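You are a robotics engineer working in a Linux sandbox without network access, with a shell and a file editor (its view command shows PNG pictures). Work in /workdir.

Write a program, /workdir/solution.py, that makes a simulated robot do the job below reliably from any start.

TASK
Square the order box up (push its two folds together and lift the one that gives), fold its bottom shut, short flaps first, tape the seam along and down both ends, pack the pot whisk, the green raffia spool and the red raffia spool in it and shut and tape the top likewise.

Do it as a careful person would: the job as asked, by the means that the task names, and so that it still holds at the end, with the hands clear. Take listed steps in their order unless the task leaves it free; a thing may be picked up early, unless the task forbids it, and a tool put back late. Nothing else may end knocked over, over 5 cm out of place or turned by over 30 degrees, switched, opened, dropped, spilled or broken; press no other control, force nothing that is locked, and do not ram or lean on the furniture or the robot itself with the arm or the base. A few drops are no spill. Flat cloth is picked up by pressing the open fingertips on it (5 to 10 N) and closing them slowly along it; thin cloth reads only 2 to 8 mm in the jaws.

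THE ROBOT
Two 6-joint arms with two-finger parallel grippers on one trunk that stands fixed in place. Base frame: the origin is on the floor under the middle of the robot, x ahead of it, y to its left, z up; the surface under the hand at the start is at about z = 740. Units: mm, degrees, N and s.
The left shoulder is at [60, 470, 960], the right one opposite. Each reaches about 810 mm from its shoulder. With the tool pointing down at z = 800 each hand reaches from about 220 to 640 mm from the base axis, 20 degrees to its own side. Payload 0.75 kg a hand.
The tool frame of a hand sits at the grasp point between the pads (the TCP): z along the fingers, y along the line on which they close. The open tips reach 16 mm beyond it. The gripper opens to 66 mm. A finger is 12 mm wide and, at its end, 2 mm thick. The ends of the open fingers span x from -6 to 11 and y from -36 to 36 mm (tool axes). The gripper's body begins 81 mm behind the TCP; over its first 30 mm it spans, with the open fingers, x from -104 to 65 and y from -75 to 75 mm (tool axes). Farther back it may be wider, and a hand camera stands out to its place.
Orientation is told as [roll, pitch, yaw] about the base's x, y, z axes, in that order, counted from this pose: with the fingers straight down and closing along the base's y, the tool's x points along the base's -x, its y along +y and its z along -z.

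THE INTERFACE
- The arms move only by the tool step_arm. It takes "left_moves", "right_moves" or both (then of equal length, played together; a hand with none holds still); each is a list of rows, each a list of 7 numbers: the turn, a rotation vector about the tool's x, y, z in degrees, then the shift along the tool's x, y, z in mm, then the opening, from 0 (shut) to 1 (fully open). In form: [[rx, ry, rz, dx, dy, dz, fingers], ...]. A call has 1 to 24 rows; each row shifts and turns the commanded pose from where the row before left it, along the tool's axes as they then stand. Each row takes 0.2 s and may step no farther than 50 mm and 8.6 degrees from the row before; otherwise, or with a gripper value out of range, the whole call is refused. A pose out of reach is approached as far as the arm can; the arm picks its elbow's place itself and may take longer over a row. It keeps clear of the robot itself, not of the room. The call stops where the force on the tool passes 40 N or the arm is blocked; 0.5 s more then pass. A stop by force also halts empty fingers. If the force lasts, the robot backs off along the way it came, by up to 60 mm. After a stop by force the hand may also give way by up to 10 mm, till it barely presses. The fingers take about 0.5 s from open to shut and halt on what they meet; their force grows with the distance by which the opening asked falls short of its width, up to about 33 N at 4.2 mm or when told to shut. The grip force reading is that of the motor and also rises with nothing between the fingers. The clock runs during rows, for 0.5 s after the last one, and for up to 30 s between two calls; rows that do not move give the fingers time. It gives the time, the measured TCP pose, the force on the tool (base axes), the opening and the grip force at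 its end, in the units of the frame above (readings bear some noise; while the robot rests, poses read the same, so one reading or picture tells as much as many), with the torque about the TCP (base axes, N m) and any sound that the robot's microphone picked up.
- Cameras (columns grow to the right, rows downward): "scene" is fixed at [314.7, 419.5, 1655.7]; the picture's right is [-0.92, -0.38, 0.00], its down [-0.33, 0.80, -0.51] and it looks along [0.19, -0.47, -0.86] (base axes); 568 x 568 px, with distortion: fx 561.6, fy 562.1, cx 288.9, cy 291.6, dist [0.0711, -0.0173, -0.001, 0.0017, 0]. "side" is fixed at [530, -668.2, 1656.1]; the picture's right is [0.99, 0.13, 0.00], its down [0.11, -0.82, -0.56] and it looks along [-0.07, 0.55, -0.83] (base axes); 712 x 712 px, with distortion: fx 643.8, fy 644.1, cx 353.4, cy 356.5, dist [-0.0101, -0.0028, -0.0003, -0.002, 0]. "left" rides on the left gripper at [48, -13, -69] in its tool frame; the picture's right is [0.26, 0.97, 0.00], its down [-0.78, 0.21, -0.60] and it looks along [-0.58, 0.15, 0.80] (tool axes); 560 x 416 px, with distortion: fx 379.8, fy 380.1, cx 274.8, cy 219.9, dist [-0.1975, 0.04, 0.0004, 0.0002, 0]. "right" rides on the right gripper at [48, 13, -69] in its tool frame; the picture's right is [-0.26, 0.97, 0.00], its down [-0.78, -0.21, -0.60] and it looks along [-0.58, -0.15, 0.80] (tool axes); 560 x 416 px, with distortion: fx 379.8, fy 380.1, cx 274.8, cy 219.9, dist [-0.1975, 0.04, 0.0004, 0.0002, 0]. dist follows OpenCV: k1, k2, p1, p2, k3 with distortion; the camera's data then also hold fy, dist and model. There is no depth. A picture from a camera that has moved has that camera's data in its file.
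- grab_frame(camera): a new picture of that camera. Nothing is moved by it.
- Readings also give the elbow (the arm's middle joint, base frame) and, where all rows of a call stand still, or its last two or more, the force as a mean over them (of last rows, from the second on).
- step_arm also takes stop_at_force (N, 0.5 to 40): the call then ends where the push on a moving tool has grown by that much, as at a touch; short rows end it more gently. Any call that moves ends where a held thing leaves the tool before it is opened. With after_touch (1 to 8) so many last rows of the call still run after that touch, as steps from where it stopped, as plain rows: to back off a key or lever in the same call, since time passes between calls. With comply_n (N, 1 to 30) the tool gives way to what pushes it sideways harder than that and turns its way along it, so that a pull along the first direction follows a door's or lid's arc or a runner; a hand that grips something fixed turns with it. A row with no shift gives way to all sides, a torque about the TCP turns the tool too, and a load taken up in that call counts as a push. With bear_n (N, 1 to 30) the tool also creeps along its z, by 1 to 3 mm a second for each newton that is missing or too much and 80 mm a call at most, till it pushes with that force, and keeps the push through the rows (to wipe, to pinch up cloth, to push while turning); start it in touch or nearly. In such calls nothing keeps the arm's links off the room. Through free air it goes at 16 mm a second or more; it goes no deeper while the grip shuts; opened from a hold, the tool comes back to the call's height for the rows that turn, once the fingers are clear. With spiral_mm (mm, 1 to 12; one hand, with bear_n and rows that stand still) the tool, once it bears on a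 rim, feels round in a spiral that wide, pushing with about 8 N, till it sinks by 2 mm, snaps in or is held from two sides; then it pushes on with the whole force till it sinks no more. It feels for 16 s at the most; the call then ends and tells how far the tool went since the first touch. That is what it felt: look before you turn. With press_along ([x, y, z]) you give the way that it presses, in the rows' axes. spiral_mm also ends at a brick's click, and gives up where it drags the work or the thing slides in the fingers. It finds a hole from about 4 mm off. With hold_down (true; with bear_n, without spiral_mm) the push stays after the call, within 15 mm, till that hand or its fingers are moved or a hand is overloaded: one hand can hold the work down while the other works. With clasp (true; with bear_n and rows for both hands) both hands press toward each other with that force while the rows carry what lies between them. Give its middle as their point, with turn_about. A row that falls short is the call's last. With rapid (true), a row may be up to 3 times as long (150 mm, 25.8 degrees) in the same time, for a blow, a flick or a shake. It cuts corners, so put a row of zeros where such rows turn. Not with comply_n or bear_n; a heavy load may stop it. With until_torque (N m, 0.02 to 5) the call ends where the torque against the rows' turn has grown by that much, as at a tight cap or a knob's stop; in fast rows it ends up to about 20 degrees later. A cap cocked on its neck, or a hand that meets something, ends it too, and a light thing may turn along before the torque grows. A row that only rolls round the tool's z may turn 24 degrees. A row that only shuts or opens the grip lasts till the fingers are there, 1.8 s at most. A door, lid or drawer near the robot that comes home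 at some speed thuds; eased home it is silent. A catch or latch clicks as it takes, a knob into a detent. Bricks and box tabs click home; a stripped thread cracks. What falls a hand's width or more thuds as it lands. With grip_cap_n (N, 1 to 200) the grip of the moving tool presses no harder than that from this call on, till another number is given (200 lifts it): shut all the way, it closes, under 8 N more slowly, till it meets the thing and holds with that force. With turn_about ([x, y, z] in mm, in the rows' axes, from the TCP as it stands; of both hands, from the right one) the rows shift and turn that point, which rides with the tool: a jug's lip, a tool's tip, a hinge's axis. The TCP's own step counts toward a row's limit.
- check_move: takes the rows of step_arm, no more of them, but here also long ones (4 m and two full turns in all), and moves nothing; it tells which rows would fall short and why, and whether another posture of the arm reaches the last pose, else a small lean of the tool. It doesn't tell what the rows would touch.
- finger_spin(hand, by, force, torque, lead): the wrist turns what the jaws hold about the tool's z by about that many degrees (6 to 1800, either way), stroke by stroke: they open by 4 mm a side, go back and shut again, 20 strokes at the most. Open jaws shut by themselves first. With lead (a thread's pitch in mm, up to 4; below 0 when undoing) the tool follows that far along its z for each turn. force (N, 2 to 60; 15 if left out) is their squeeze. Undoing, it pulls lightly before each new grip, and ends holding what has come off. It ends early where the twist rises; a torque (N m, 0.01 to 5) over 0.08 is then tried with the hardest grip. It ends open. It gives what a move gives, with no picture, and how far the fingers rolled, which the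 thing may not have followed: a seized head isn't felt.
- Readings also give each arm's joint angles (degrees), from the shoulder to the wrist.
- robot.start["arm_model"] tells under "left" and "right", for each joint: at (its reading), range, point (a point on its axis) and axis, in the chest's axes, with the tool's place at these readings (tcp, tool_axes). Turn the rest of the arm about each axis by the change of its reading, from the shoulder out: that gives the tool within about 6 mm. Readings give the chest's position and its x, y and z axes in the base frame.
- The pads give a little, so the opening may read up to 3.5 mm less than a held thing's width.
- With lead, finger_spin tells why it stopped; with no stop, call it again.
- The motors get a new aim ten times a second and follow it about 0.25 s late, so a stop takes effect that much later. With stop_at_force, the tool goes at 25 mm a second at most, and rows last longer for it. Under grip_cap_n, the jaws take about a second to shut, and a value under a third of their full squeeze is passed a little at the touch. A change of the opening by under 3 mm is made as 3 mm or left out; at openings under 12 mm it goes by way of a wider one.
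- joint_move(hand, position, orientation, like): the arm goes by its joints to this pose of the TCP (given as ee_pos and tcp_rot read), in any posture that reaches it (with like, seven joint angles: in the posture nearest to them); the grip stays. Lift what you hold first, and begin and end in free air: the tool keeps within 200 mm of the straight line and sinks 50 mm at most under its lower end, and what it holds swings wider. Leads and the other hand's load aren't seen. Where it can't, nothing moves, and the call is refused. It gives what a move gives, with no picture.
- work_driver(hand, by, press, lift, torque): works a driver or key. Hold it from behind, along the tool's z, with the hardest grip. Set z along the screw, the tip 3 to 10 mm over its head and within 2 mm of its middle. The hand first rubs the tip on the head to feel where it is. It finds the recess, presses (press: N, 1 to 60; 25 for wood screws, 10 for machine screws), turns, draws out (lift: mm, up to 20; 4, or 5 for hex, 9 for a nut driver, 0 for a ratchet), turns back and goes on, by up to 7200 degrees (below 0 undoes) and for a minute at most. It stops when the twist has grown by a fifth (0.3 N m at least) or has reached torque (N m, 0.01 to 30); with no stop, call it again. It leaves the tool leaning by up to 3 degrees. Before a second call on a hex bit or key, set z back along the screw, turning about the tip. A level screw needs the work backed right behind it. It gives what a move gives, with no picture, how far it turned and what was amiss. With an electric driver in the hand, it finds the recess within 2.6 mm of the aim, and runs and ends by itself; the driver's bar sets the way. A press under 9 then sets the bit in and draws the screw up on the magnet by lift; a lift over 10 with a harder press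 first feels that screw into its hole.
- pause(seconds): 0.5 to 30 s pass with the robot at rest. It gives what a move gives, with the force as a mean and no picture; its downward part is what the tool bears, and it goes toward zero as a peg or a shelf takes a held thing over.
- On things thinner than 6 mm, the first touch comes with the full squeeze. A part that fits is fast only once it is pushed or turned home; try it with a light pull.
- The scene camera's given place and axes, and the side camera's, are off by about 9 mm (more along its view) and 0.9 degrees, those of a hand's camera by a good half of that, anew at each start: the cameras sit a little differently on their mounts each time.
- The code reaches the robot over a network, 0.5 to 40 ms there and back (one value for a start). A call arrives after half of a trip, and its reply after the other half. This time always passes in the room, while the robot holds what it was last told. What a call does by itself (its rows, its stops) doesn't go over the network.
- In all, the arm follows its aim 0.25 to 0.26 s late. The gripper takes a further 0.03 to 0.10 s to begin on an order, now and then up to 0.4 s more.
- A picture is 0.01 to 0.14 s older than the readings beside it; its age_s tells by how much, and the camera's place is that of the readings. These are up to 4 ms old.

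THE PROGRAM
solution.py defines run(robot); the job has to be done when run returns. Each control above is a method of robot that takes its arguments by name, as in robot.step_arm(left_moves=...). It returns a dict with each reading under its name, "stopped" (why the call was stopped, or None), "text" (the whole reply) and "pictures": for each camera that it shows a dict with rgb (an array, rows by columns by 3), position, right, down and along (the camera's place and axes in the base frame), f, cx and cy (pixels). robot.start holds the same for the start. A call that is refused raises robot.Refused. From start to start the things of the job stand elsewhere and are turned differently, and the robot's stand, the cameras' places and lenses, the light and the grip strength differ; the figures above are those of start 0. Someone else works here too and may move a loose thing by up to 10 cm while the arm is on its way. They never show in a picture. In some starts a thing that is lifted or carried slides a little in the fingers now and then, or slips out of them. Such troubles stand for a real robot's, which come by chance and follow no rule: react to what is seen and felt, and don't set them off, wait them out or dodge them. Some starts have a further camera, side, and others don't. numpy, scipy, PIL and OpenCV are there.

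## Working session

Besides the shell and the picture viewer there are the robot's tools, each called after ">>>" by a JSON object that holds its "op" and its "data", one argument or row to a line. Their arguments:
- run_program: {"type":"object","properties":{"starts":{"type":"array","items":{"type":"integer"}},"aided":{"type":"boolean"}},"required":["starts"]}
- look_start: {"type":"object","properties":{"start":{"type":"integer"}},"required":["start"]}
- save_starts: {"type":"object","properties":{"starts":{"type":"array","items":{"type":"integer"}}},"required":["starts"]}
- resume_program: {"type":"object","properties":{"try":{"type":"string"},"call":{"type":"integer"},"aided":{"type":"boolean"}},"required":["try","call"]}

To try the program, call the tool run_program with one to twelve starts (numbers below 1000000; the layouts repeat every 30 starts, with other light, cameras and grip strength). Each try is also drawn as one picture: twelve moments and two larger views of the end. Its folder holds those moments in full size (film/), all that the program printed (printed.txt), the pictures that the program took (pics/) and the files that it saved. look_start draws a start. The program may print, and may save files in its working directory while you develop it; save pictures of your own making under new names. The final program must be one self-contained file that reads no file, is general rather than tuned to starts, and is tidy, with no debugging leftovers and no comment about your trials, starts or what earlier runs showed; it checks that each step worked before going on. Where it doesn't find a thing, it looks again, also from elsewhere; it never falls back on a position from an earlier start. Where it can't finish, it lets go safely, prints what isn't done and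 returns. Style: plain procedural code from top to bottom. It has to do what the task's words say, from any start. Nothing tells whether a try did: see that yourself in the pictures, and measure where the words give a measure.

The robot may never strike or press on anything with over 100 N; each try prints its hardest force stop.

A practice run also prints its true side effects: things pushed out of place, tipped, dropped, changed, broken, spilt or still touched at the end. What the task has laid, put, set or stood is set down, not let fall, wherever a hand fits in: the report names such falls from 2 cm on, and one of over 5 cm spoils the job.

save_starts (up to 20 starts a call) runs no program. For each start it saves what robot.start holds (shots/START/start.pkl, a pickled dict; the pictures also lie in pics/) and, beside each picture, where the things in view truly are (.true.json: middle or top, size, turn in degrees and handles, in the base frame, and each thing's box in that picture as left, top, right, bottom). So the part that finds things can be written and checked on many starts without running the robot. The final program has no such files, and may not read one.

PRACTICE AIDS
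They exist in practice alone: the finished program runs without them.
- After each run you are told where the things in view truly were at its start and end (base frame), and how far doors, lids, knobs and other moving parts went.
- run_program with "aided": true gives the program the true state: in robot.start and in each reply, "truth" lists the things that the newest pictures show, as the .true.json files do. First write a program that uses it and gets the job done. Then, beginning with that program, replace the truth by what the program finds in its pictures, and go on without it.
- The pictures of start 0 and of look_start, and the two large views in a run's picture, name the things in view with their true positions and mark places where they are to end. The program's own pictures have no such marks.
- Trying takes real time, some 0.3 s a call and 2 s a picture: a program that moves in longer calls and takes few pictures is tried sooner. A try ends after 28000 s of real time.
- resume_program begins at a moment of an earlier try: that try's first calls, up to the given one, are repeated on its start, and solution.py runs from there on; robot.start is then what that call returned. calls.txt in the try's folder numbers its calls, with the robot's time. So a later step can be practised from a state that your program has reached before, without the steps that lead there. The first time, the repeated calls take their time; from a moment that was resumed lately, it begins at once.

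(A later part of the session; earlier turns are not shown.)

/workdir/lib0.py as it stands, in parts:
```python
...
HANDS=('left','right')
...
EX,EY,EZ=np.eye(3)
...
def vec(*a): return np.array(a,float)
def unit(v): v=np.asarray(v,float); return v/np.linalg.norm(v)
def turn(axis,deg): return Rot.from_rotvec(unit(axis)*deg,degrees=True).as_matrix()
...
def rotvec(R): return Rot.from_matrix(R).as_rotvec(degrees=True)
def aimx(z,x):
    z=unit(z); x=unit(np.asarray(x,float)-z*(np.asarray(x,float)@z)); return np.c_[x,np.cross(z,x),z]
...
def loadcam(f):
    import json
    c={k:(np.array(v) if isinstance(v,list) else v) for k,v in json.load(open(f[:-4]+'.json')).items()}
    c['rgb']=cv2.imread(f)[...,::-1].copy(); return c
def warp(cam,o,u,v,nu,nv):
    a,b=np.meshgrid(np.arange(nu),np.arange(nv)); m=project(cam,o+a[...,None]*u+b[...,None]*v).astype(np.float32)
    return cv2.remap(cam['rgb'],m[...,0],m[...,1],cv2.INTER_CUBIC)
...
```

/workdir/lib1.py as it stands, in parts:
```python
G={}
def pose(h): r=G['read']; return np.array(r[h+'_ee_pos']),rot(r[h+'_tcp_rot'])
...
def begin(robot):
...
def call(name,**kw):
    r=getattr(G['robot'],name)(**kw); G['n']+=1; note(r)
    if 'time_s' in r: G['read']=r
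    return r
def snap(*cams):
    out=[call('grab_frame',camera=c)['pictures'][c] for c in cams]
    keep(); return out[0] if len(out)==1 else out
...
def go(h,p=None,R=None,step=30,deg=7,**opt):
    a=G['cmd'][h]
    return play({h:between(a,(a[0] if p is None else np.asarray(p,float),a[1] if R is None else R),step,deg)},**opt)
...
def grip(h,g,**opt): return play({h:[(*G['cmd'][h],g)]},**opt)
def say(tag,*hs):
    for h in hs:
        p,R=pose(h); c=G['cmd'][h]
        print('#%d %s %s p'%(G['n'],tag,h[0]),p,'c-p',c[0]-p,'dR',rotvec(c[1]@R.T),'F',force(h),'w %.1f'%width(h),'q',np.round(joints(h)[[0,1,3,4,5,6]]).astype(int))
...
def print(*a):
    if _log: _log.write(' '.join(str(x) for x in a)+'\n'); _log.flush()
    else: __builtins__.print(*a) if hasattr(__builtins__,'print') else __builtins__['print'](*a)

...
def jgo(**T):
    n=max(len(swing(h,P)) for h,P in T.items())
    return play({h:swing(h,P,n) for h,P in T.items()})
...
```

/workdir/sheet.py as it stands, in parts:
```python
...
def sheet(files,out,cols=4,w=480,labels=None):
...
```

View /workdir/start0/pics/000_scene.png

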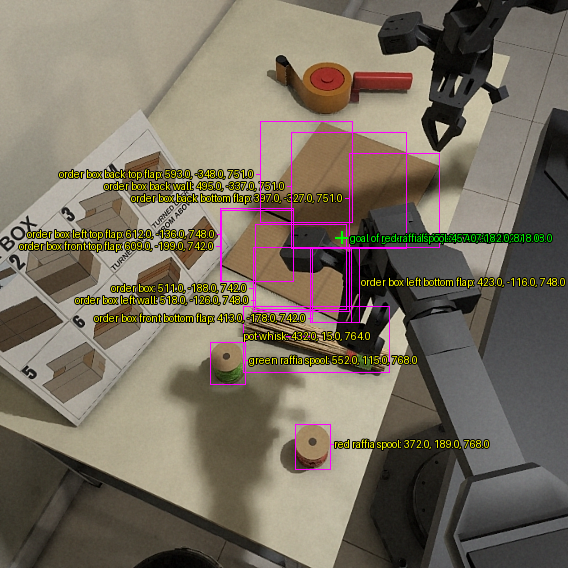

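View /workdir/start0/pics/000_side.png

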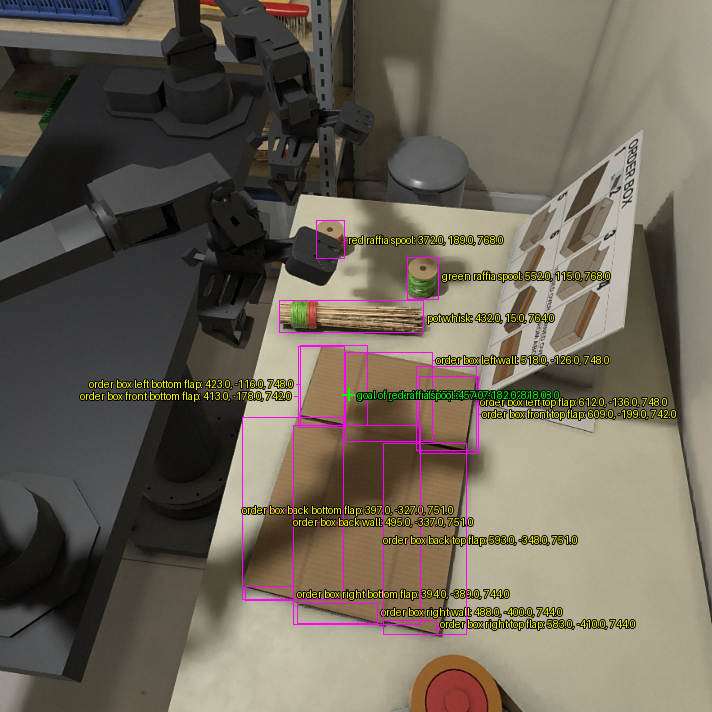

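```bash
cd /workdir && cat e1.py && ls runs runs/013_start10 runs/013_start10/film && tail -5 runs/013_start10/calls.txt && cat shots/10/pics/000_scene.true.json | head -c 3500; ls v pics
```

```text
def run(robot):
    begin(robot)
    T=G['truth']
    RR=turn(EZ,32)@G['cmd']['right'][1]
    go('right',at('right')+vec(0,10,0),RR,deg=3); snap('side'); box()
    pl=np.array(T['left wall']['centre']); pl[2]=936; pr=at('right'); print(pl)
    d=turn(EZ,T['order box']['yaw']+T['left wall']['now'])[:,0]; n=np.cross(EZ,d); RL=aimy(-EZ,n)
    jgo(left=(pl+EZ*110,RL)); go('left',pl); grip('left',0); say('pinch','left'); snap('side','left');box()
    pl=at('left'); a0=T['left wall']['now']
    for a,wait in((90,0),(90,20),(120,0),(150,0)):
        Z=turn(EZ,a-a0)
        both((pl,Z@RL),(pr,Z@RR),deg=4); say('sq',*HANDS)
        if wait: call('pause',seconds=wait)
        snap('side'); box('held %d'%a)
        Z=turn(EZ,a*0.6-a0); both((pl,Z@RL),(pr,Z@RR),deg=4); 
        grip('left',1);grip('right',1); snap('side'); box('free')
        play({h:[(*G['cmd'][h],0)] for h in HANDS})
runs:
003_start27
004_start27
005_start10
006_start10
007_start10
008_start10
009_start10
010_start10
011_start10
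012_start10
013_start10

runs/013_start10:
calls.txt
film
film.png
log.txt
pics
printed.txt
solution.py
state

runs/013_start10/film:
00_63s.png
01_73s.png
02_81s.png
03_87s.png
04_93s.png
05_99s.png
06_99s.png
07_119s.png
08_129s.png
09_140s.png
10_148s.png
11_148s.png
104 143.6 s step_arm
105 144.8 s step_arm
106 146.8 s step_arm
107 146.8 s grab_frame
108 148.0 s step_arm
{"time_s": 0.0, "things": [{"name": "order box", "centre": [475.0, -135.0, 742.0], "size": [275.0, 121.0, 4.0], "yaw": -90.0, "tilt": 0, "foot_top_z": [740.0, 743.0]}, {"name": "pot whisk", "centre": [382.0, 158.0, 764.0], "size": [48.0, 246.0, 48.0], "yaw": 151.0, "tilt": 0, "foot_top_z": [739.0, 788.0], "box": [166, 212, 213, 304]}, {"name": "order box inside", "top": [420.0, -135.0, 818.0], "size": [263.0, 138.0], "yaw": -90.0}, {"name": "green raffia spool", "centre": [630.0, 189.0, 768.0], "size": [52.0, 52.0, 56.0], "yaw": -151.0, "tilt": 0, "foot_top_z": [740.0, 796.0], "box": [282, 192, 305, 226]}, {"name": "red raffia spool", "centre": [559.0, 273.0, 768.0], "size": [52.0, 52.0, 56.0], "yaw": -26.0, "tilt": 0, "foot_top_z": [740.0, 796.0], "box": [248, 176, 262, 189]}, {"name": "order box left bottom flap", "centre": [380.0, -72.0, 748.0], "handles": [[350.0, -96.0, 749.0]], "moves": "turns", "axis": [0.0, -1.0, 0.03], "pivot": [418.0, -72.0, 748.0], "now": 0.0, "shut_open": [90.0, 0.0], "box": [197, 306, 259, 378]}, {"name": "order box front bottom flap", "centre": [376.0, -135.0, 742.0], "handles": [[346.0, -90.0, 742.0]], "moves": "turns", "axis": [0.0, 1.0, 0.0], "pivot": [414.0, -135.0, 742.0], "now": 0.0, "shut_open": [90.0, 0.0], "box": [195, 319, 257, 444]}, {"name": "order box left wall", "centre": [475.0, -72.0, 748.0], "moves": "turns", "axis": [-1.0, 0.0, 0.0], "pivot": [475.0, -147.0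, 749.0], "now": 2.0, "shut_open": [90.0, 0.0], "box": [232, 288, 316, 364]}, {"name": "order box back bottom flap", "centre": [376.0, -285.0, 751.0], "handles": [[346.0, -330.0, 751.0]], "moves": "turns", "axis": [0.0, -1.0, 0.0], "pivot": [414.0, -285.0, 751.0], "now": 0.0, "shut_open": [90.0, 0.0], "box": [218, 367, 320, 533]}, {"name": "order box back wall", "centre": [475.0, -285.0, 751.0], "moves": "turns", "axis": [-1.0, 0.0, 0.0], "pivot": [475.0, -422.0, 749.0], "now": 178.0, "shut_open": [90.0, 0.0], "box": [256, 343, 391, 515]}, {"name": "order box left top flap", "centre": [570.0, -72.0, 748.0], "handles": [[600.0, -73.0, 748.0]], "moves": "turns", "axis": [0.0, 1.0, -0.03], "pivot": [532.0, -72.0, 748.0], "now": 0.0, "shut_open": [90.0, 0.0], "box": [286, 278, 350, 343]}, {"name": "order box front top flap", "centre": [574.0, -135.0, 742.0], "handles": [[604.0, -135.0, 742.0]], "moves": "turns", "axis": [0.0, -1.0, 0.0], "pivot": [536.0, -135.0, 742.0], "now": 0.0, "shut_open": [90.0, 0.0], "box": [316, 279, 352, 345]}, {"name": "order box right bottom flap", "centre": [380.0, -348.0, 744.0], "handles": [[350.0, -324.0, 744.0]], "moves": "turns", "axis": [0.0, 1.0, -0.03], "pivot": [418.0, -348.0, 744.0], "now": -0.0, "shut_open": [90.0, 0.0], "box": [277, 512, 319, 532]}, {"name": "order box right wall", "centre": [475.0, -348.0, 744.0], "moves": "turns", "axis": [-1.0, 0.0, 0.0], "pivot": [475.0, -273.0, 743.0], "now": 2.0, "shut_open": [90.0, 0.0], "box": [324, 484, 388, 514]}, {"name": "order box back top flap", "centre": [574.0, -285.0, 751.0], "handles": [[604.0, -285.0, 751.0]], "moves": "turns", "axis": [0.0, 1.0, 0.0], "pivot": [536.0, -285.0, 751.0], "now": 0.0, "shut_open": [90.0, 0.0], "box": [318, 332, 430, 481]}, {"name": "order box right top flap",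 "centre": [570.0, -348.0, 744.0], "handles": [[600.0, -348.0, 744.0]], "moves": "turns", "axis": [0.0, -1.0, 0.03], "pivot": [532.0, -348.0, 744.0], "now": -0.0, "shut_open": [90.0, 0.0], "box": [390, 464, 427, 481]}]}pics:

v:
a.png
b.png
```

View /workdir/runs/013_start10/film.png

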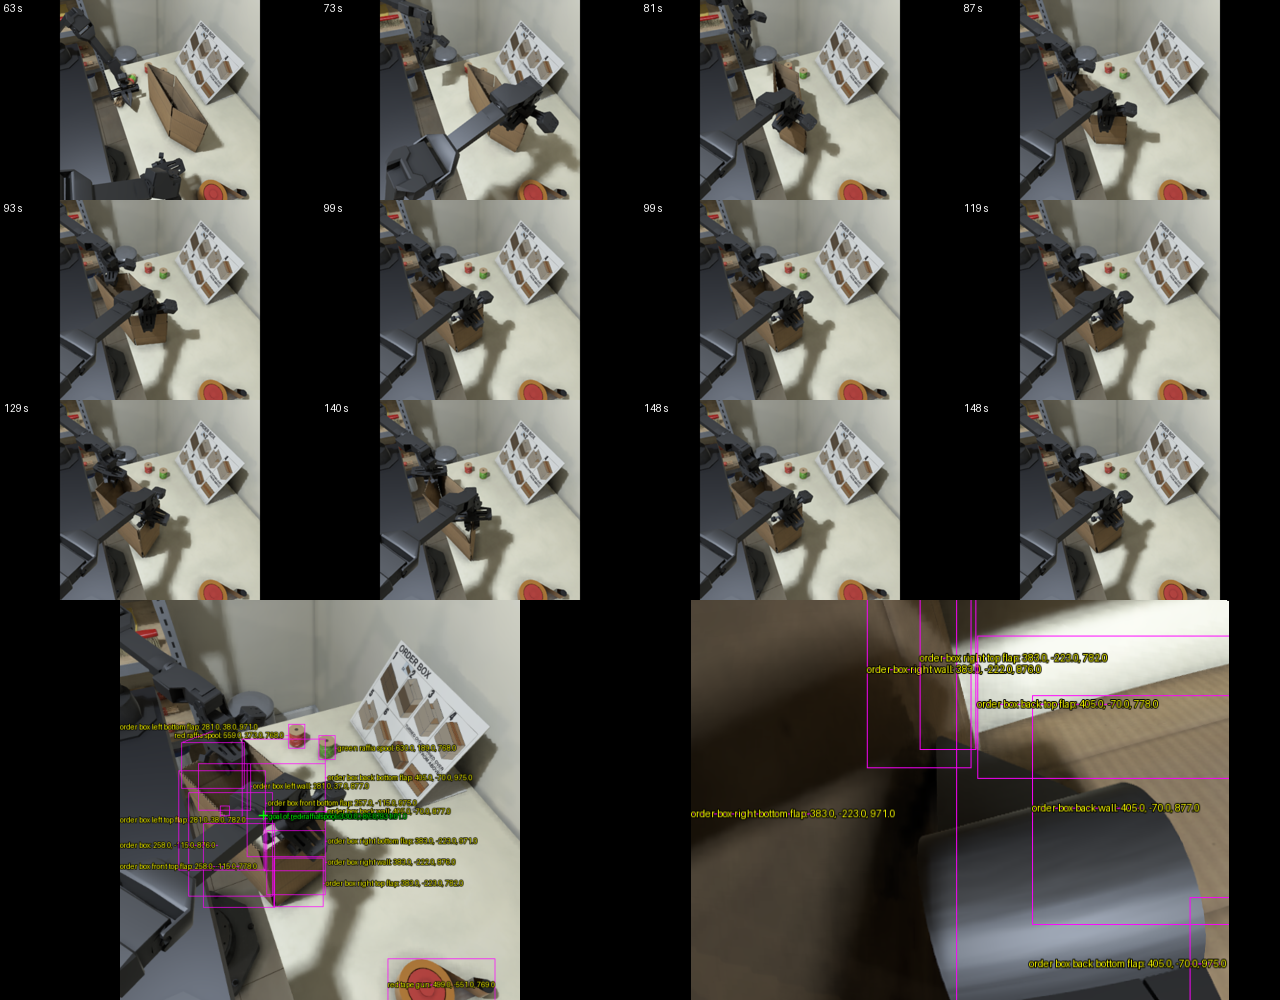

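```bash
cd /workdir && python3 - <<'E'
import json
for s in range(30):
    T={t['name']:t for f in ('scene','side') for t in json.load(open(f'shots/{s}/pics/000_{f}.true.json'))['things']}
    g=[k for k in T if 'gun' in k]
    f=lambda n:(('%4d %4d %4d'%(*T[n]['centre'][:2],T[n]['yaw'])) if n in T else '   ?    ?    ?')
    print(s, f('order box'),'|W',f('pot whisk'),'|G',f('green raffia spool')[:9],'|R',f('red raffia spool')[:9],'|', f(g[0]) if g else None, g[0][:6] if g else '')
print(set(k for k in T))
E
```

```text
0  511 -188  -96 |W  432   15  -86 |G  552  115 |R  372  189 | None 
1  440   24  -73 |W  502  256  -90 |G  316  254 |R  427  340 | None 
2  439 -192  -98 |W  381  177 -168 |G  577  145 |R  285   51 | None 
3  455 -102 -116 |W  297  252 -175 |G  457  136 |R  433  234 | None 
4  452  -71  -98 |W  396  185  110 |G  489  318 |R  603  228 | None 
5  548 -264  -86 |W  374   50   25 |G  505  148 |R  501   16 |  532 -633   34 red ta
6  425  -85  -90 |W  478  112  -99 |G  341  249 |R  601  241 | None 
7  418 -122  -85 |W  418  147   85 |G  327  262 |R  539  269 | None 
8  425 -185  -90 |W  443   30  -90 |G  351  214 |R  544  189 | None 
9  411 -194  -74 |W  423   17   94 |G  293  166 |R  457  101 | None 
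10  475 -135  -90 |W  382  158  151 |G  630  189 |R  559  273 | None 
11  458 -164  -64 |W  383   57  -76 |G  451  203 |R  581  151 | None 
12  425 -135  -90 |W  443   80  -90 |G  340  206 |R  574  199 | None 
13  465 -161  -89 |W  532   70  -76 |G  391  210 |R  322  134 | None 
14  435  -99  -72 |W  460  154  104 |G  552  282 |R  416  258 | None 
15  425 -185  -90 |W  443   30  -90 |G  457  211 |R  383  145 | None 
16  437 -208 -102 |W  393   94  178 |G  556  105 |R  320  120 |  557 -617    5 red ta
17  425  -85  -90 |W  477   95  -90 |G  321  227 |R  437  285 | None 
18  436 -108  -62 |W  463  170  -97 |G  468  328 |R  677  214 | None 
19  383  -88  -78 |W  457  151  -98 |G  409  374 |R  501  277 | None 
20  442 -106  -79 |W  429   90  -85 |G  365  313 |R  504  270 | None 
21  462 -169 -106 |W  421   66  -80 |G  369  306 |R  524  221 | None 
22  432 -159  -83 |W  404   93   85 |G  419  173 |R  588  145 | None 
23  395 -129  -94 |W  461  111  104 |G  391  274 |R  310  290 | None 
24  386 -200  -78 |W  445   71  -89 |G  374  219 |R  477  218 | None 
25  398 -167 -101 |W  465   60  -91 |G  416  233 |R  396  138 | None 
26  357  -87  -72 |W  386  128  -78 |G  344  257 |R  489  235 | None 
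27  475 -185  -90 |W  493   30  -90 |G  375  186 |R  587  119 |  499 -601   10 red ta
28  474  -47  -76 |W  501  158   84 |G  309  250 |R  457  297 | None 
29  415 -194  -77 |W  461   30  -98 |G  557  232 |R  508  122 | None 
{'order box inside', 'green raffia spool', 'order box left bottom flap', 'order box left top flap', 'pot whisk', 'order box left wall', 'red raffia spool', 'order box front top flap', 'order box back bottom flap', 'order box back top flap', 'order box front bottom flap', 'order box', 'order box back wall'}
```

```bash
cd /workdir && python3 - <<'E'
import json,glob
for f in sorted(glob.glob('shots/*/pics/*.true.json')):
    for t in json.load(open(f))['things']:
        if 'gun' in t['name']: print(f,t)
E
ls runs/003_start27/pics runs/004_start27/pics | head -60; cat sheet.py
```

```text
shots/16/pics/000_left.true.json {'name': 'red tape gun', 'centre': [557.0, -617.0, 769.0], 'size': [307.0, 125.0, 58.0], 'yaw': 5.0, 'tilt': 0, 'foot_top_z': [740.0, 798.0], 'handles': [[465.0, -643.0, 769.0]]}
shots/16/pics/000_right.true.json {'name': 'red tape gun', 'centre': [557.0, -617.0, 769.0], 'size': [307.0, 125.0, 58.0], 'yaw': 5.0, 'tilt': 0, 'foot_top_z': [740.0, 798.0], 'handles': [[465.0, -643.0, 769.0]], 'box': [-39, 180, 77, 361]}
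shots/16/pics/000_scene.true.json {'name': 'red tape gun', 'centre': [557.0, -617.0, 769.0], 'size': [307.0, 125.0, 58.0], 'yaw': 5.0, 'tilt': 0, 'foot_top_z': [740.0, 798.0], 'handles': [[465.0, -643.0, 769.0]], 'box': [32, 173, 169, 234]}
shots/16/pics/000_side.true.json {'name': 'red tape gun', 'centre': [557.0, -617.0, 769.0], 'size': [307.0, 125.0, 58.0], 'yaw': 5.0, 'tilt': 0, 'foot_top_z': [740.0, 798.0], 'handles': [[465.0, -643.0, 769.0]], 'box': [430, 202, 537, 266]}
shots/27/pics/000_left.true.json {'name': 'red tape gun', 'centre': [499.0, -601.0, 769.0], 'size': [307.0, 125.0, 58.0], 'yaw': 10.0, 'tilt': 0, 'foot_top_z': [740.0, 798.0], 'handles': [[410.0, -634.0, 769.0]]}
shots/27/pics/000_right.true.json {'name': 'red tape gun', 'centre': [499.0, -601.0, 769.0], 'size': [307.0, 125.0, 58.0], 'yaw': 10.0, 'tilt': 0, 'foot_top_z': [740.0, 798.0], 'handles': [[410.0, -634.0, 769.0]], 'box': [-38, 141, 82, 271]}
shots/27/pics/000_scene.true.json {'name': 'red tape gun', 'centre': [499.0, -601.0, 769.0], 'size': [307.0, 125.0, 58.0], 'yaw': 10.0, 'tilt': 0, 'foot_top_z': [740.0, 798.0], 'handles': [[410.0, -634.0, 769.0]], 'box': [52, 172, 168, 224]}
shots/27/pics/000_side.true.json {'name': 'red tape gun', 'centre': [499.0, -601.0, 769.0], 'size': [307.0, 125.0, 58.0], 'yaw': 10.0, 'tilt': 0, 'foot_top_z': [740.0, 798.0], 'handles': [[410.0, -634.0, 769.0]], 'box': [442, 2, 530, 98]}
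shots/5/pics/000_left.true.json {'name': 'red tape gun', 'centre': [532.0, -633.0, 769.0], 'size': [307.0, 125.0, 58.0], 'yaw': 34.0, 'tilt': 0, 'foot_top_z': [740.0, 798.0], 'handles': [[464.0, -700.0, 769.0]]}
shots/5/pics/000_right.true.json {'name': 'red tape gun', 'centre': [532.0, -633.0, 769.0], 'size': [307.0, 125.0, 58.0], 'yaw': 34.0, 'tilt': 0, 'foot_top_z': [740.0, 798.0], 'handles': [[464.0, -700.0, 769.0]], 'box': [-39, 222, 95, 349]}
shots/5/pics/000_scene.true.json {'name': 'red tape gun', 'centre': [532.0, -633.0, 769.0], 'size': [307.0, 125.0, 58.0], 'yaw': 34.0, 'tilt': 0, 'foot_top_z': [740.0, 798.0], 'handles': [[464.0, -700.0, 769.0]], 'box': [447, 363, 513, 499]}
shots/5/pics/000_side.true.json {'name': 'red tape gun', 'centre': [532.0, -633.0, 769.0], 'size': [307.0, 125.0, 58.0], 'yaw': 34.0, 'tilt': 0, 'foot_top_z': [740.0, 798.0], 'handles': [[464.0, -700.0, 769.0]], 'box': [80, 148, 198, 253]}
runs/003_start27/pics:
000_left.json
000_left.png
000_right.json
000_right.png
000_scene.json
000_scene.png
000_side.json
000_side.png
003_left.json
003_left.png
005_left.json
005_left.png
008_right.json
008_right.png
010_right.json
010_right.png
012_right.json
012_right.png

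runs/004_start27/pics:
000_left.json
000_left.png
000_right.json
000_right.png
000_scene.json
000_scene.png
000_side.json
000_side.png
046_left.json
046_left.png
047_scene.json
047_scene.png
048_side.json
048_side.png
import sys,cv2,numpy as np
def sheet(files,out,cols=4,w=480,labels=None):
    ims=[]
    for i,f in enumerate(files):
        im=cv2.imread(f) if isinstance(f,str) else f
        if im is None: im=np.zeros((w,w,3),np.uint8)
        s=w/im.shape[1]; im=cv2.resize(im,None,fx=s,fy=s,interpolation=cv2.INTER_AREA if s<1 else cv2.INTER_CUBIC)
        t=labels[i] if labels else (f[-30:] if isinstance(f,str) else str(i))
        cv2.putText(im,t,(4,14),0,0.45,(0,255,255),1)
        ims.append(im)
    h=max(i.shape[0] for i in ims)
    ims=[cv2.copyMakeBorder(i,0,h-i.shape[0],0,w-i.shape[1],0) for i in ims]
    while len(ims)%cols: ims.append(np.zeros_like(ims[0]))
    cv2.imwrite(out,np.vstack([np.hstack(ims[i:i+cols]) for i in range(0,len(ims),cols)]))
if __name__=='__main__':
    sheet(sys.argv[4:],sys.argv[1],int(sys.argv[2]),int(sys.argv[3]))
```

```bash
cd /workdir && cat > e1.py <<'E'
def gun(tag=''):
    g=G['truth']['red tape gun']; print('#%d'%G['n'],tag,'GUN',{k:v for k,v in g.items() if k not in('name','size','box')})
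def run(robot):
    begin(robot)
    T=G['truth']; g=T['red tape gun']; a=turn(EZ,g['yaw'])[:,0]; b=np.cross(EZ,a); h=np.array(g['handles'][0])
    R=aimx(-EZ,-a); p=h+a*38
    jgo(right=(p+EZ*190+a*20,R)); snap('right'); say('above','right')
    go('right',p+EZ*60); snap('right'); say('above','right')
    go('right',p-EZ*2,step=15); snap('right'); say('at','right')
    grip('right',0); snap('right'); say('grip','right'); gun()
    go('right',p+EZ*120,step=15); call('pause',seconds=1); snap('right'); say('lift','right'); gun()
    t=vec(-0.94,0.34,0); z=vec(0.34,0.94,0)
    ad=unit(-EZ-t*0.8)
    Rw=aimx(z,-ad)
    jgo(right=(vec(380,-250,1050),Rw), left=(vec(420,60,980),aimx(vec(0.1,-1,-0.3),EZ)))
    snap('right','left','side','scene'); say('work',*HANDS); gun()
E
./mk e1.py
```

```text
(no output)
```

>>> {"op": "run_program", "data": {
  "starts": [27],
  "aided": true
}}

```text
start 27: the program ran to its end; ended at 16 s after 16 calls; force stops 0; side effects: order gun is still touched; picture: runs/014_start27/film.png
truly, at the start (base frame, mm): order box middle [475.0, -185.0, 742.0], turned -90.0 degrees; pot whisk middle [493.0, 30.0, 764.0], turned -90.0 degrees; order box inside top [420.0, -185.0, 818.0], turned -90.0 degrees; green raffia spool middle [375.0, 186.0, 768.0], turned -164.0 degrees; red raffia spool middle [587.0, 119.0, 768.0], turned -177.0 degrees; order box back wall middle [475.0, -335.0, 751.0], turned to 178.0 degrees (shut 90.0, open 0.0); order box back bottom flap middle [376.0, -335.0, 751.0], turned to 0.0 degrees (shut 90.0, open 0.0); order box front bottom flap middle [376.0, -185.0, 742.0], turned to 0.0 degrees (shut 90.0, open 0.0); order box back top flap middle [574.0, -335.0, 751.0], turned to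 0.0 degrees (shut 90.0, open 0.0); order box left wall middle [475.0, -122.0, 748.0], turned to 2.0 degrees (shut 90.0, open 0.0); order box front top flap middle [574.0, -185.0, 742.0], turned to 0.0 degrees (shut 90.0, open 0.0); order box left bottom flap middle [380.0, -122.0, 748.0], turned to 0.0 degrees (shut 90.0, open 0.0); order box left top flap middle [570.0, -122.0, 748.0], turned to 0.0 degrees (shut 90.0, open 0.0); red tape gun middle [499.0, -601.0, 769.0], turned 10.0 degrees
truly, at the end (base frame, mm): order box middle [475.0, -185.0, 742.0], turned -90.0 degrees; pot whisk middle [493.0, 30.0, 764.0], turned -90.0 degrees; order box inside top [420.0, -185.0, 818.0], turned -90.0 degrees; green raffia spool middle [375.0, 186.0, 768.0], turned -164.0 degrees; red raffia spool middle [587.0, 119.0, 768.0], turned -177.0 degrees; red tape gun middle [434.0, -240.0, 1014.0], turned 28.0 degrees; order box left bottom flap middle [380.0, -122.0, 748.0], turned to 0.0 degrees (shut 90.0, open 0.0); order box left wall middle [475.0, -122.0, 748.0], turned to 2.0 degrees (shut 90.0, open 0.0); order box back bottom flap middle [376.0, -335.0, 751.0], turned to 0.0 degrees (shut 90.0, open 0.0); order box front bottom flap middle [376.0, -185.0, 742.0], turned to 0.0 degrees (shut 90.0, open 0.0); order box back wall middle [475.0, -335.0, 751.0], turned to 178.0 degrees (shut 90.0, open 0.0); order box left top flap middle [570.0, -122.0, 748.0], turned to 0.0 degrees (shut 90.0, open 0.0); order box back top flap middle [574.0, -335.0, 751.0], turned to 0.0 degrees (shut 90.0, open 0.0); order box front top flap middle [574.0, -185.0, 742.0], turned to 0.0 degrees (shut 90.0, open 0.0)
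truly, parts that move: order box back wall turns from 90 (shut) to 0 (open) degrees: 178 at the start, 178 to 178 on the way, 178 at the end; order box back bottom flap turns from 90 (shut) to 0 (open) degrees: 0 at the start, 0 to 0 on the way, 0 at the end; order box front bottom flap turns from 90 (shut) to 0 (open) degrees: 0 at the start, 0 to 0 on the way, 0 at the end; order box back top flap turns from 90 (shut) to 0 (open) degrees: 0 at the start, 0 to 0 on the way, 0 at the end; order box left wall turns from 90 (shut) to 0 (open) degrees: 2 at the start, 2 to 2 on the way, 2 at the end; order box front top flap turns from 90 (shut) to 0 (open) degrees: 0 at the start, 0 to 0 on the way, 0 at the end; order box left bottom flap turns from 90 (shut) to 0 (open) degrees: 0 at the start, 0 to 0 on the way, 0 at the end; order box left top flap turns from 90 (shut) to 0 (open) degrees: 0 at the start, 0 to 0 on the way, 0 at the end
```

```bash
cd /workdir && ./L 220; ls runs/014_start27/pics/*.png; python3 sheet.py v/a.png 3 560 runs/014_start27/pics/0{02,04,06,08,11,13,14,15,16}*.png 2>/dev/null || python3 sheet.py v/a.png 3 560 $(ls runs/014_start27/pics/*.png | tail -9)
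```

```text
/workdir/runs/014_start27/
#2 above r p [ 466.9 -624.   960.2] c-p [ 0.2  0.1 -1.2] dR [-0.5  0.4  0.2] F [2.4 0.4 4.6] w 66.0 q [-21  17  87   1  76 -31]
#4 above r p [ 450.  -625.8  831.2] c-p [-2.6 -1.6 -2.2] dR [-0.6  0.4 -0.1] F [ 2.1 -0.8  4.4] w 66.0 q [-22  24 102   1  53 -33]
#6 at r p [ 451.  -626.3  769. ] c-p [-3.6 -1.1 -2. ] dR [-0.6  0.4  0.1] F [-1.3 -0.6  3.7] w 66.0 q [-22  32 103   1  45 -33]
#8 grip r p [ 451.3 -625.9  768.1] c-p [-3.9 -1.5 -1.1] dR [-0.7  0.4  0.2] F [-1.8  0.2  3.7] w 21.6 q [-22  32 103   1  44 -33]
#8  GUN {'centre': [499.0, -600.0, 769.0], 'yaw': 9.0, 'tilt': 0, 'foot_top_z': [740.0, 798.0], 'handles': [[409.0, -631.0, 769.0]]}
#11 lift r p [ 442.3 -621.8  873.5] c-p [ 5.1 -5.6 15.5] dR [-1.5 -1.9 -0.1] F [  2.8  -0.4 -11.7] w 21.6 q [-22  20 100   1  63 -32]
#11  GUN {'centre': [488.0, -596.0, 844.0], 'yaw': 10.0, 'tilt': 32, 'foot_top_z': [736.0, 952.0], 'handles': [[413.0, -626.0, 892.0]]}
#16 work l p [420.6  59.7 973.5] c-p [-0.6  0.3  6.5] dR [-0.1 -0.6  0.1] F [10.4 -4.9 -5. ] w 66.0 q [ 33  22 105 100  50  55]
#16 work r p [ 380.7 -252.2 1042.6] c-p [-0.7  2.2  7.4] dR [ 0.5 -2.  -0.2] F [ 9.5  0.4 -9.7] w 21.6 q [  7  -2 138 109  71   4]
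#16  GUN {'centre': [434.0, -240.0, 1014.0], 'yaw': 28.0, 'tilt': 115, 'foot_top_z': [859.0, 1169.0], 'handles': [[361.0, -267.0, 1069.0]]}
runs/014_start27/pics/000_left.png
runs/014_start27/pics/000_right.png
runs/014_start27/pics/000_scene.png
runs/014_start27/pics/000_side.png
runs/014_start27/pics/002_right.png
runs/014_start27/pics/004_right.png
runs/014_start27/pics/007_right.png
runs/014_start27/pics/009_right.png
runs/014_start27/pics/013_right.png
runs/014_start27/pics/015_right.png
runs/014_start27/pics/016_left.png
runs/014_start27/pics/017_side.png
runs/014_start27/pics/019_scene.png
```

View /workdir/v/a.png

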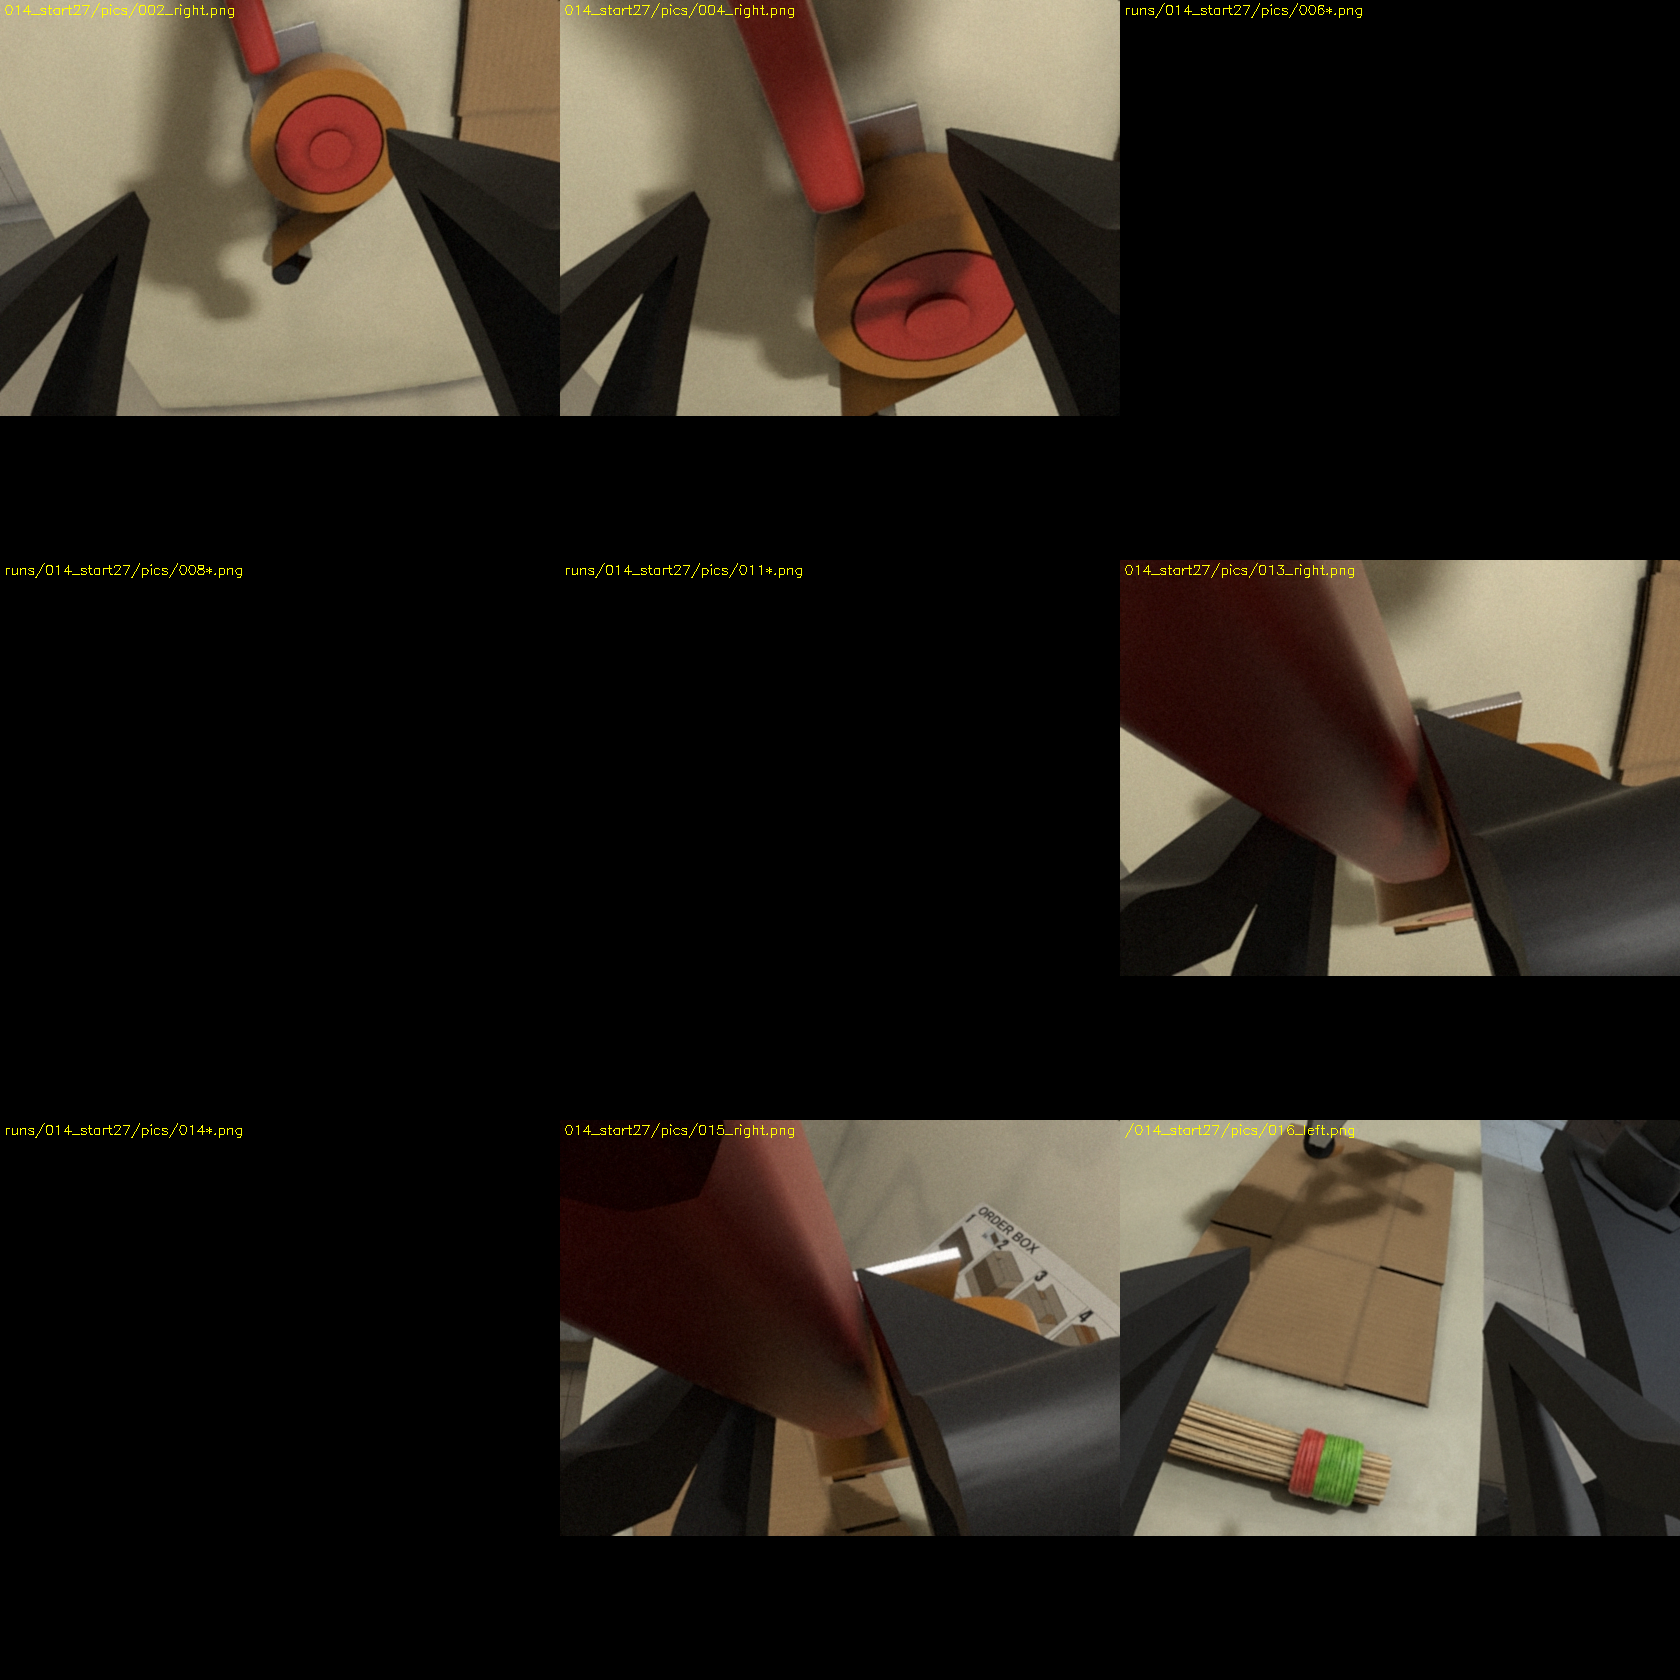

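```bash
cd /workdir && cat > t1.py <<'E'
exec(open('lib0.py').read())
from sheet import sheet
import glob
a=turn(EZ,10)[:,0]; b=np.cross(EZ,a); c0=vec(499,-601,0)
ims=[]
for f,z in(('runs/014_start27/pics/002_right.png',797),('runs/014_start27/pics/002_right.png',743),('runs/003_start27/pics/008_right.png',797),('runs/003_start27/pics/010_right.png',797)):
    cam=loadcam(f); o=c0-a*170+b*85+EZ*z
    im=warp(cam,o,a/2,-b/2,700,340)[...,::-1].copy()
    for i in range(-150,180,50): cv2.line(im,((i+170)*2,0),((i+170)*2,340),(0,255,255) if i==0 else (120,120,120),1)
    for j in range(-50,80,50): cv2.line(im,(0,(85-j)*2),(700,(85-j)*2),(0,255,255) if j==0 else (120,120,120),1)
    ims.append(im)
sheet(ims,'v/a.png',2,700)
E
python3 t1.py; python3 sheet.py v/b.png 3 500 runs/014_start27/pics/01{7,9}*.png runs/003_start27/pics/012_right.png
```

```text
(no output)
```

View /workdir/v/a.png

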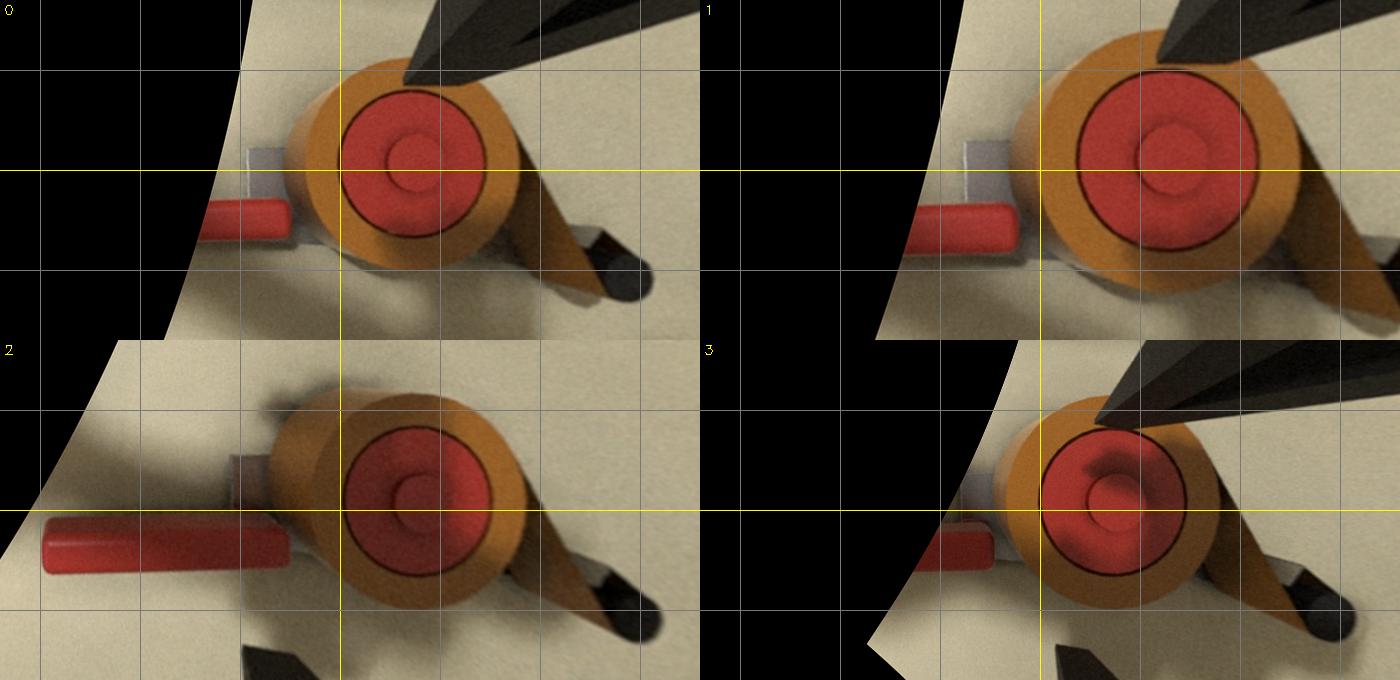

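View /workdir/v/b.png

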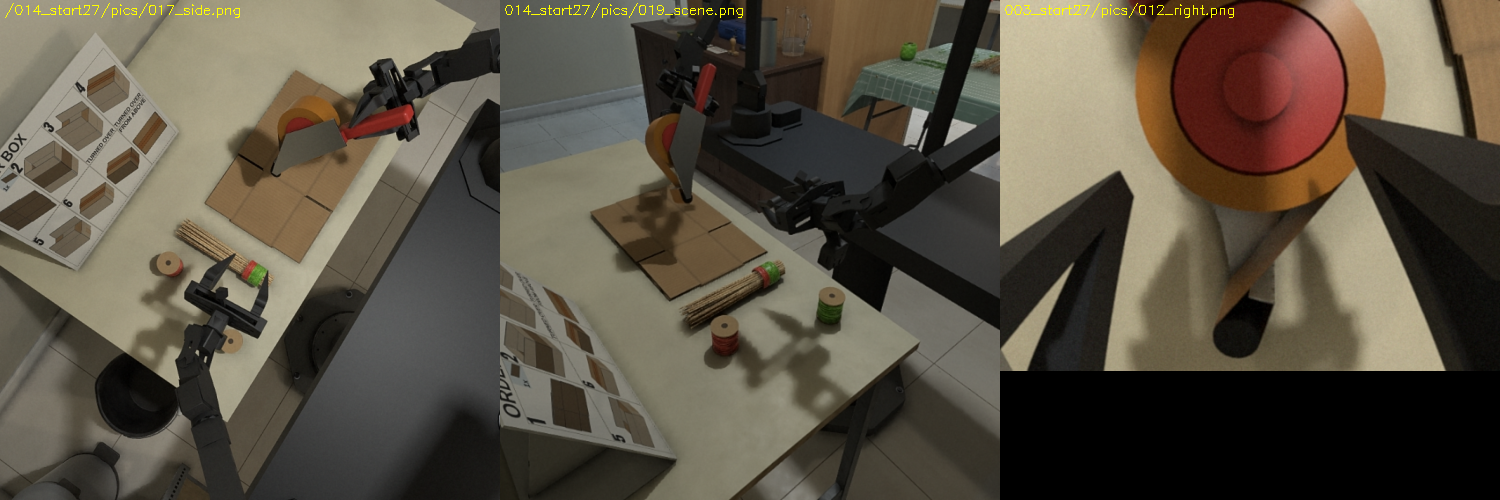

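```bash
cd /workdir && cat >> lib1.py <<'E'
CAMP={'left':vec(48,-13,-69),'right':vec(48,13,-69)}
CAMD={'left':unit((-0.58,0.15,0.8)),'right':unit((-0.58,-0.15,0.8))}
def lookpose(h,P,d,D,xh):
    R=aimx(d,xh)@aimx(CAMD[h],EX).T
    return (np.asarray(P,float)-unit(d)*D-R@CAMP[h],R)
def gunframe():
    g=G['truth']['red tape gun']; c=np.array(g['centre']); h=np.array(g['handles'][0]); R0=pose('right')[1]
    def res(x):
        R=Rot.from_rotvec(x).as_matrix()
        return np.r_[(c+R@vec(-93.4,-17,0)-h),(np.degrees(np.arccos(R[2,2]))-g['tilt']),0.02*(R[:,1]@R0[:,1]-1)*57,((np.degrees(np.arctan2(R[1,0],R[0,0]))-g['yaw']+180)%360-180)*np.hypot(R[0,0],R[1,0])]
    x0=Rot.from_matrix(R0@np.diag([-1.,1,-1])@turn(EY,30)).as_rotvec()
    s=least_squares(res,x0); return c,Rot.from_rotvec(s.x).as_matrix()
def gunrel(tag=''):
    c,Rg=gunframe(); p,R=pose('right')
    print('#%d'%G['n'],tag,'GUN roller',c+Rg@vec(142,-52,0),'a',Rg[:,0]*100,'c',Rg[:,2]*100,'| tcp in gun',Rg.T@(p-c),'rel',rotvec(np.diag([-1.,1,-1])@R.T@Rg))
    return Rg.T@(p-c),Rg.T@R
E
cat > e1.py <<'E'
def run(robot):
    begin(robot)
    tp,tR=gunrel()
    def gp(P,t,n,al):
        a=-t*np.cos(np.radians(al))-n*np.sin(np.radians(al)); c=np.cross(t,n)*1.0; b=np.cross(c,a)
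        Rg=np.c_[a,b,c]; return (P+Rg@(tp-vec(142,-52,0)),Rg@tR)
    t=unit((-0.8,0.6,0)); 
    c,Rg=gunframe(); print('c check',np.cross(t,EZ),Rg[:,2])
    P=vec(540,-260,900)
    jgo(right=gp(P,t,EZ,45)); snap('side'); gunrel()
    c,Rg=gunframe(); ro=c+Rg@vec(135,-45,0)
    for d in((0.5,-0.85,-0.1),(0.2,-1,-0.5)):
        try: jgo(left=lookpose('left',ro,d,200,EZ)); snap('left')
        except Exception as e: print(e)
    jgo(right=gp(vec(400,-50,900),unit((-0.2,1,0)),EZ,120),left=(vec(380,250,980),aimx(vec(0.2,-1,-0.3),EZ))); snap('side'); gunrel()
    c,Rg=gunframe(); ro=c+Rg@vec(135,-45,0)
    for d in((0.3,-0.85,0.1),(0.5,-0.7,-0.4),(-0.1,-0.9,-0.4)):
        try: jgo(left=lookpose('left',ro,d,150,EZ)); snap('left')
        except Exception as e: print(e)
E
./mk e1.py; tail -3 runs/014_start27/calls.txt
```

```text
14 16.0 s grab_frame
15 16.0 s grab_frame
16 16.1 s grab_frame
```

```bash
cd /workdir && sed -i 's/c=np.cross(t,n)\*1.0/c=np.cross(n,t)/; s/EZ,120),left/EZ,150),left/; s/vec(400,-50,900)/vec(430,-20,960)/; s/((0.3,-0.85,0.1),(0.5,-0.7,-0.4),(-0.1,-0.9,-0.4))/((0.3,-0.85,0.1),(0.8,-0.5,-0.1),(-0.1,-0.9,0.2))/' e1.py && ./mk e1.py
```

```text
(no output)
```

>>> {"op": "resume_program", "data": {
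  "try": "014_start27",
  "call": 16,
  "aided": true
}}

```text
start 27: the program ran to its end; ended at 40 s after 18 calls; force stops 1, the hardest at 40 N; side effects: order gun is still touched; picture: runs/015_start27/film.png
truly, at the start (base frame, mm): order box middle [475.0, -185.0, 742.0], turned -90.0 degrees; pot whisk middle [493.0, 30.0, 764.0], turned -90.0 degrees; order box inside top [420.0, -185.0, 818.0], turned -90.0 degrees; green raffia spool middle [375.0, 186.0, 768.0], turned -164.0 degrees; red raffia spool middle [587.0, 119.0, 768.0], turned -177.0 degrees; order box back wall middle [475.0, -335.0, 751.0], turned to 178.0 degrees (shut 90.0, open 0.0); order box back bottom flap middle [376.0, -335.0, 751.0], turned to 0.0 degrees (shut 90.0, open 0.0); order box front bottom flap middle [376.0, -185.0, 742.0], turned to 0.0 degrees (shut 90.0, open 0.0); order box back top flap middle [574.0, -335.0, 751.0], turned to 0.0 degrees (shut 90.0, open 0.0); order box left wall middle [475.0, -122.0, 748.0], turned to 2.0 degrees (shut 90.0, open 0.0); order box front top flap middle [574.0, -185.0, 742.0], turned to 0.0 degrees (shut 90.0, open 0.0); order box left bottom flap middle [380.0, -122.0, 748.0], turned to 0.0 degrees (shut 90.0, open 0.0); order box left top flap middle [570.0, -122.0, 748.0], turned to 0.0 degrees (shut 90.0, open 0.0); red tape gun middle [499.0, -601.0, 769.0], turned 10.0 degrees
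truly, at the end (base frame, mm): order box middle [475.0, -185.0, 742.0], turned -90.0 degrees; pot whisk middle [536.0, 26.0, 764.0], turned -178.0 degrees; order box inside top [420.0, -185.0, 818.0], turned -90.0 degrees; green raffia spool middle [375.0, 186.0, 768.0], turned -164.0 degrees; red raffia spool middle [587.0, 119.0, 768.0], turned -177.0 degrees; red tape gun middle [459.0, -165.0, 982.0], turned 101.0 degrees; order box left bottom flap middle [380.0, -122.0, 748.0], turned to 0.0 degrees (shut 90.0, open 0.0); order box left wall middle [475.0, -122.0, 748.0], turned to 2.0 degrees (shut 90.0, open 0.0); order box front bottom flap middle [376.0, -185.0, 742.0], turned to 0.0 degrees (shut 90.0, open 0.0); order box left top flap middle [570.0, -122.0, 748.0], turned to 0.0 degrees (shut 90.0, open 0.0); order box front top flap middle [574.0, -185.0, 742.0], turned to 0.0 degrees (shut 90.0, open 0.0); order box back wall middle [475.0, -335.0, 751.0], turned to 178.0 degrees (shut 90.0, open 0.0); order box back bottom flap middle [376.0, -335.0, 751.0], turned to 0.0 degrees (shut 90.0, open 0.0); order box back top flap middle [574.0, -335.0, 751.0], turned to 0.0 degrees (shut 90.0, open 0.0)
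truly, parts that move: order box back wall turns from 90 (shut) to 0 (open) degrees: 178 at the start, 178 to 178 on the way, 178 at the end; order box back bottom flap turns from 90 (shut) to 0 (open) degrees: 0 at the start, 0 to 0 on the way, 0 at the end; order box front bottom flap turns from 90 (shut) to 0 (open) degrees: 0 at the start, 0 to 0 on the way, 0 at the end; order box back top flap turns from 90 (shut) to 0 (open) degrees: 0 at the start, 0 to 0 on the way, 0 at the end; order box left wall turns from 90 (shut) to 0 (open) degrees: 2 at the start, 2 to 2 on the way, 2 at the end; order box front top flap turns from 90 (shut) to 0 (open) degrees: 0 at the start, 0 to 0 on the way, 0 at the end; order box left bottom flap turns from 90 (shut) to 0 (open) degrees: 0 at the start, 0 to 0 on the way, 0 at the end; order box left top flap turns from 90 (shut) to 0 (open) degrees: 0 at the start, 0 to 0 on the way, 0 at the end
```

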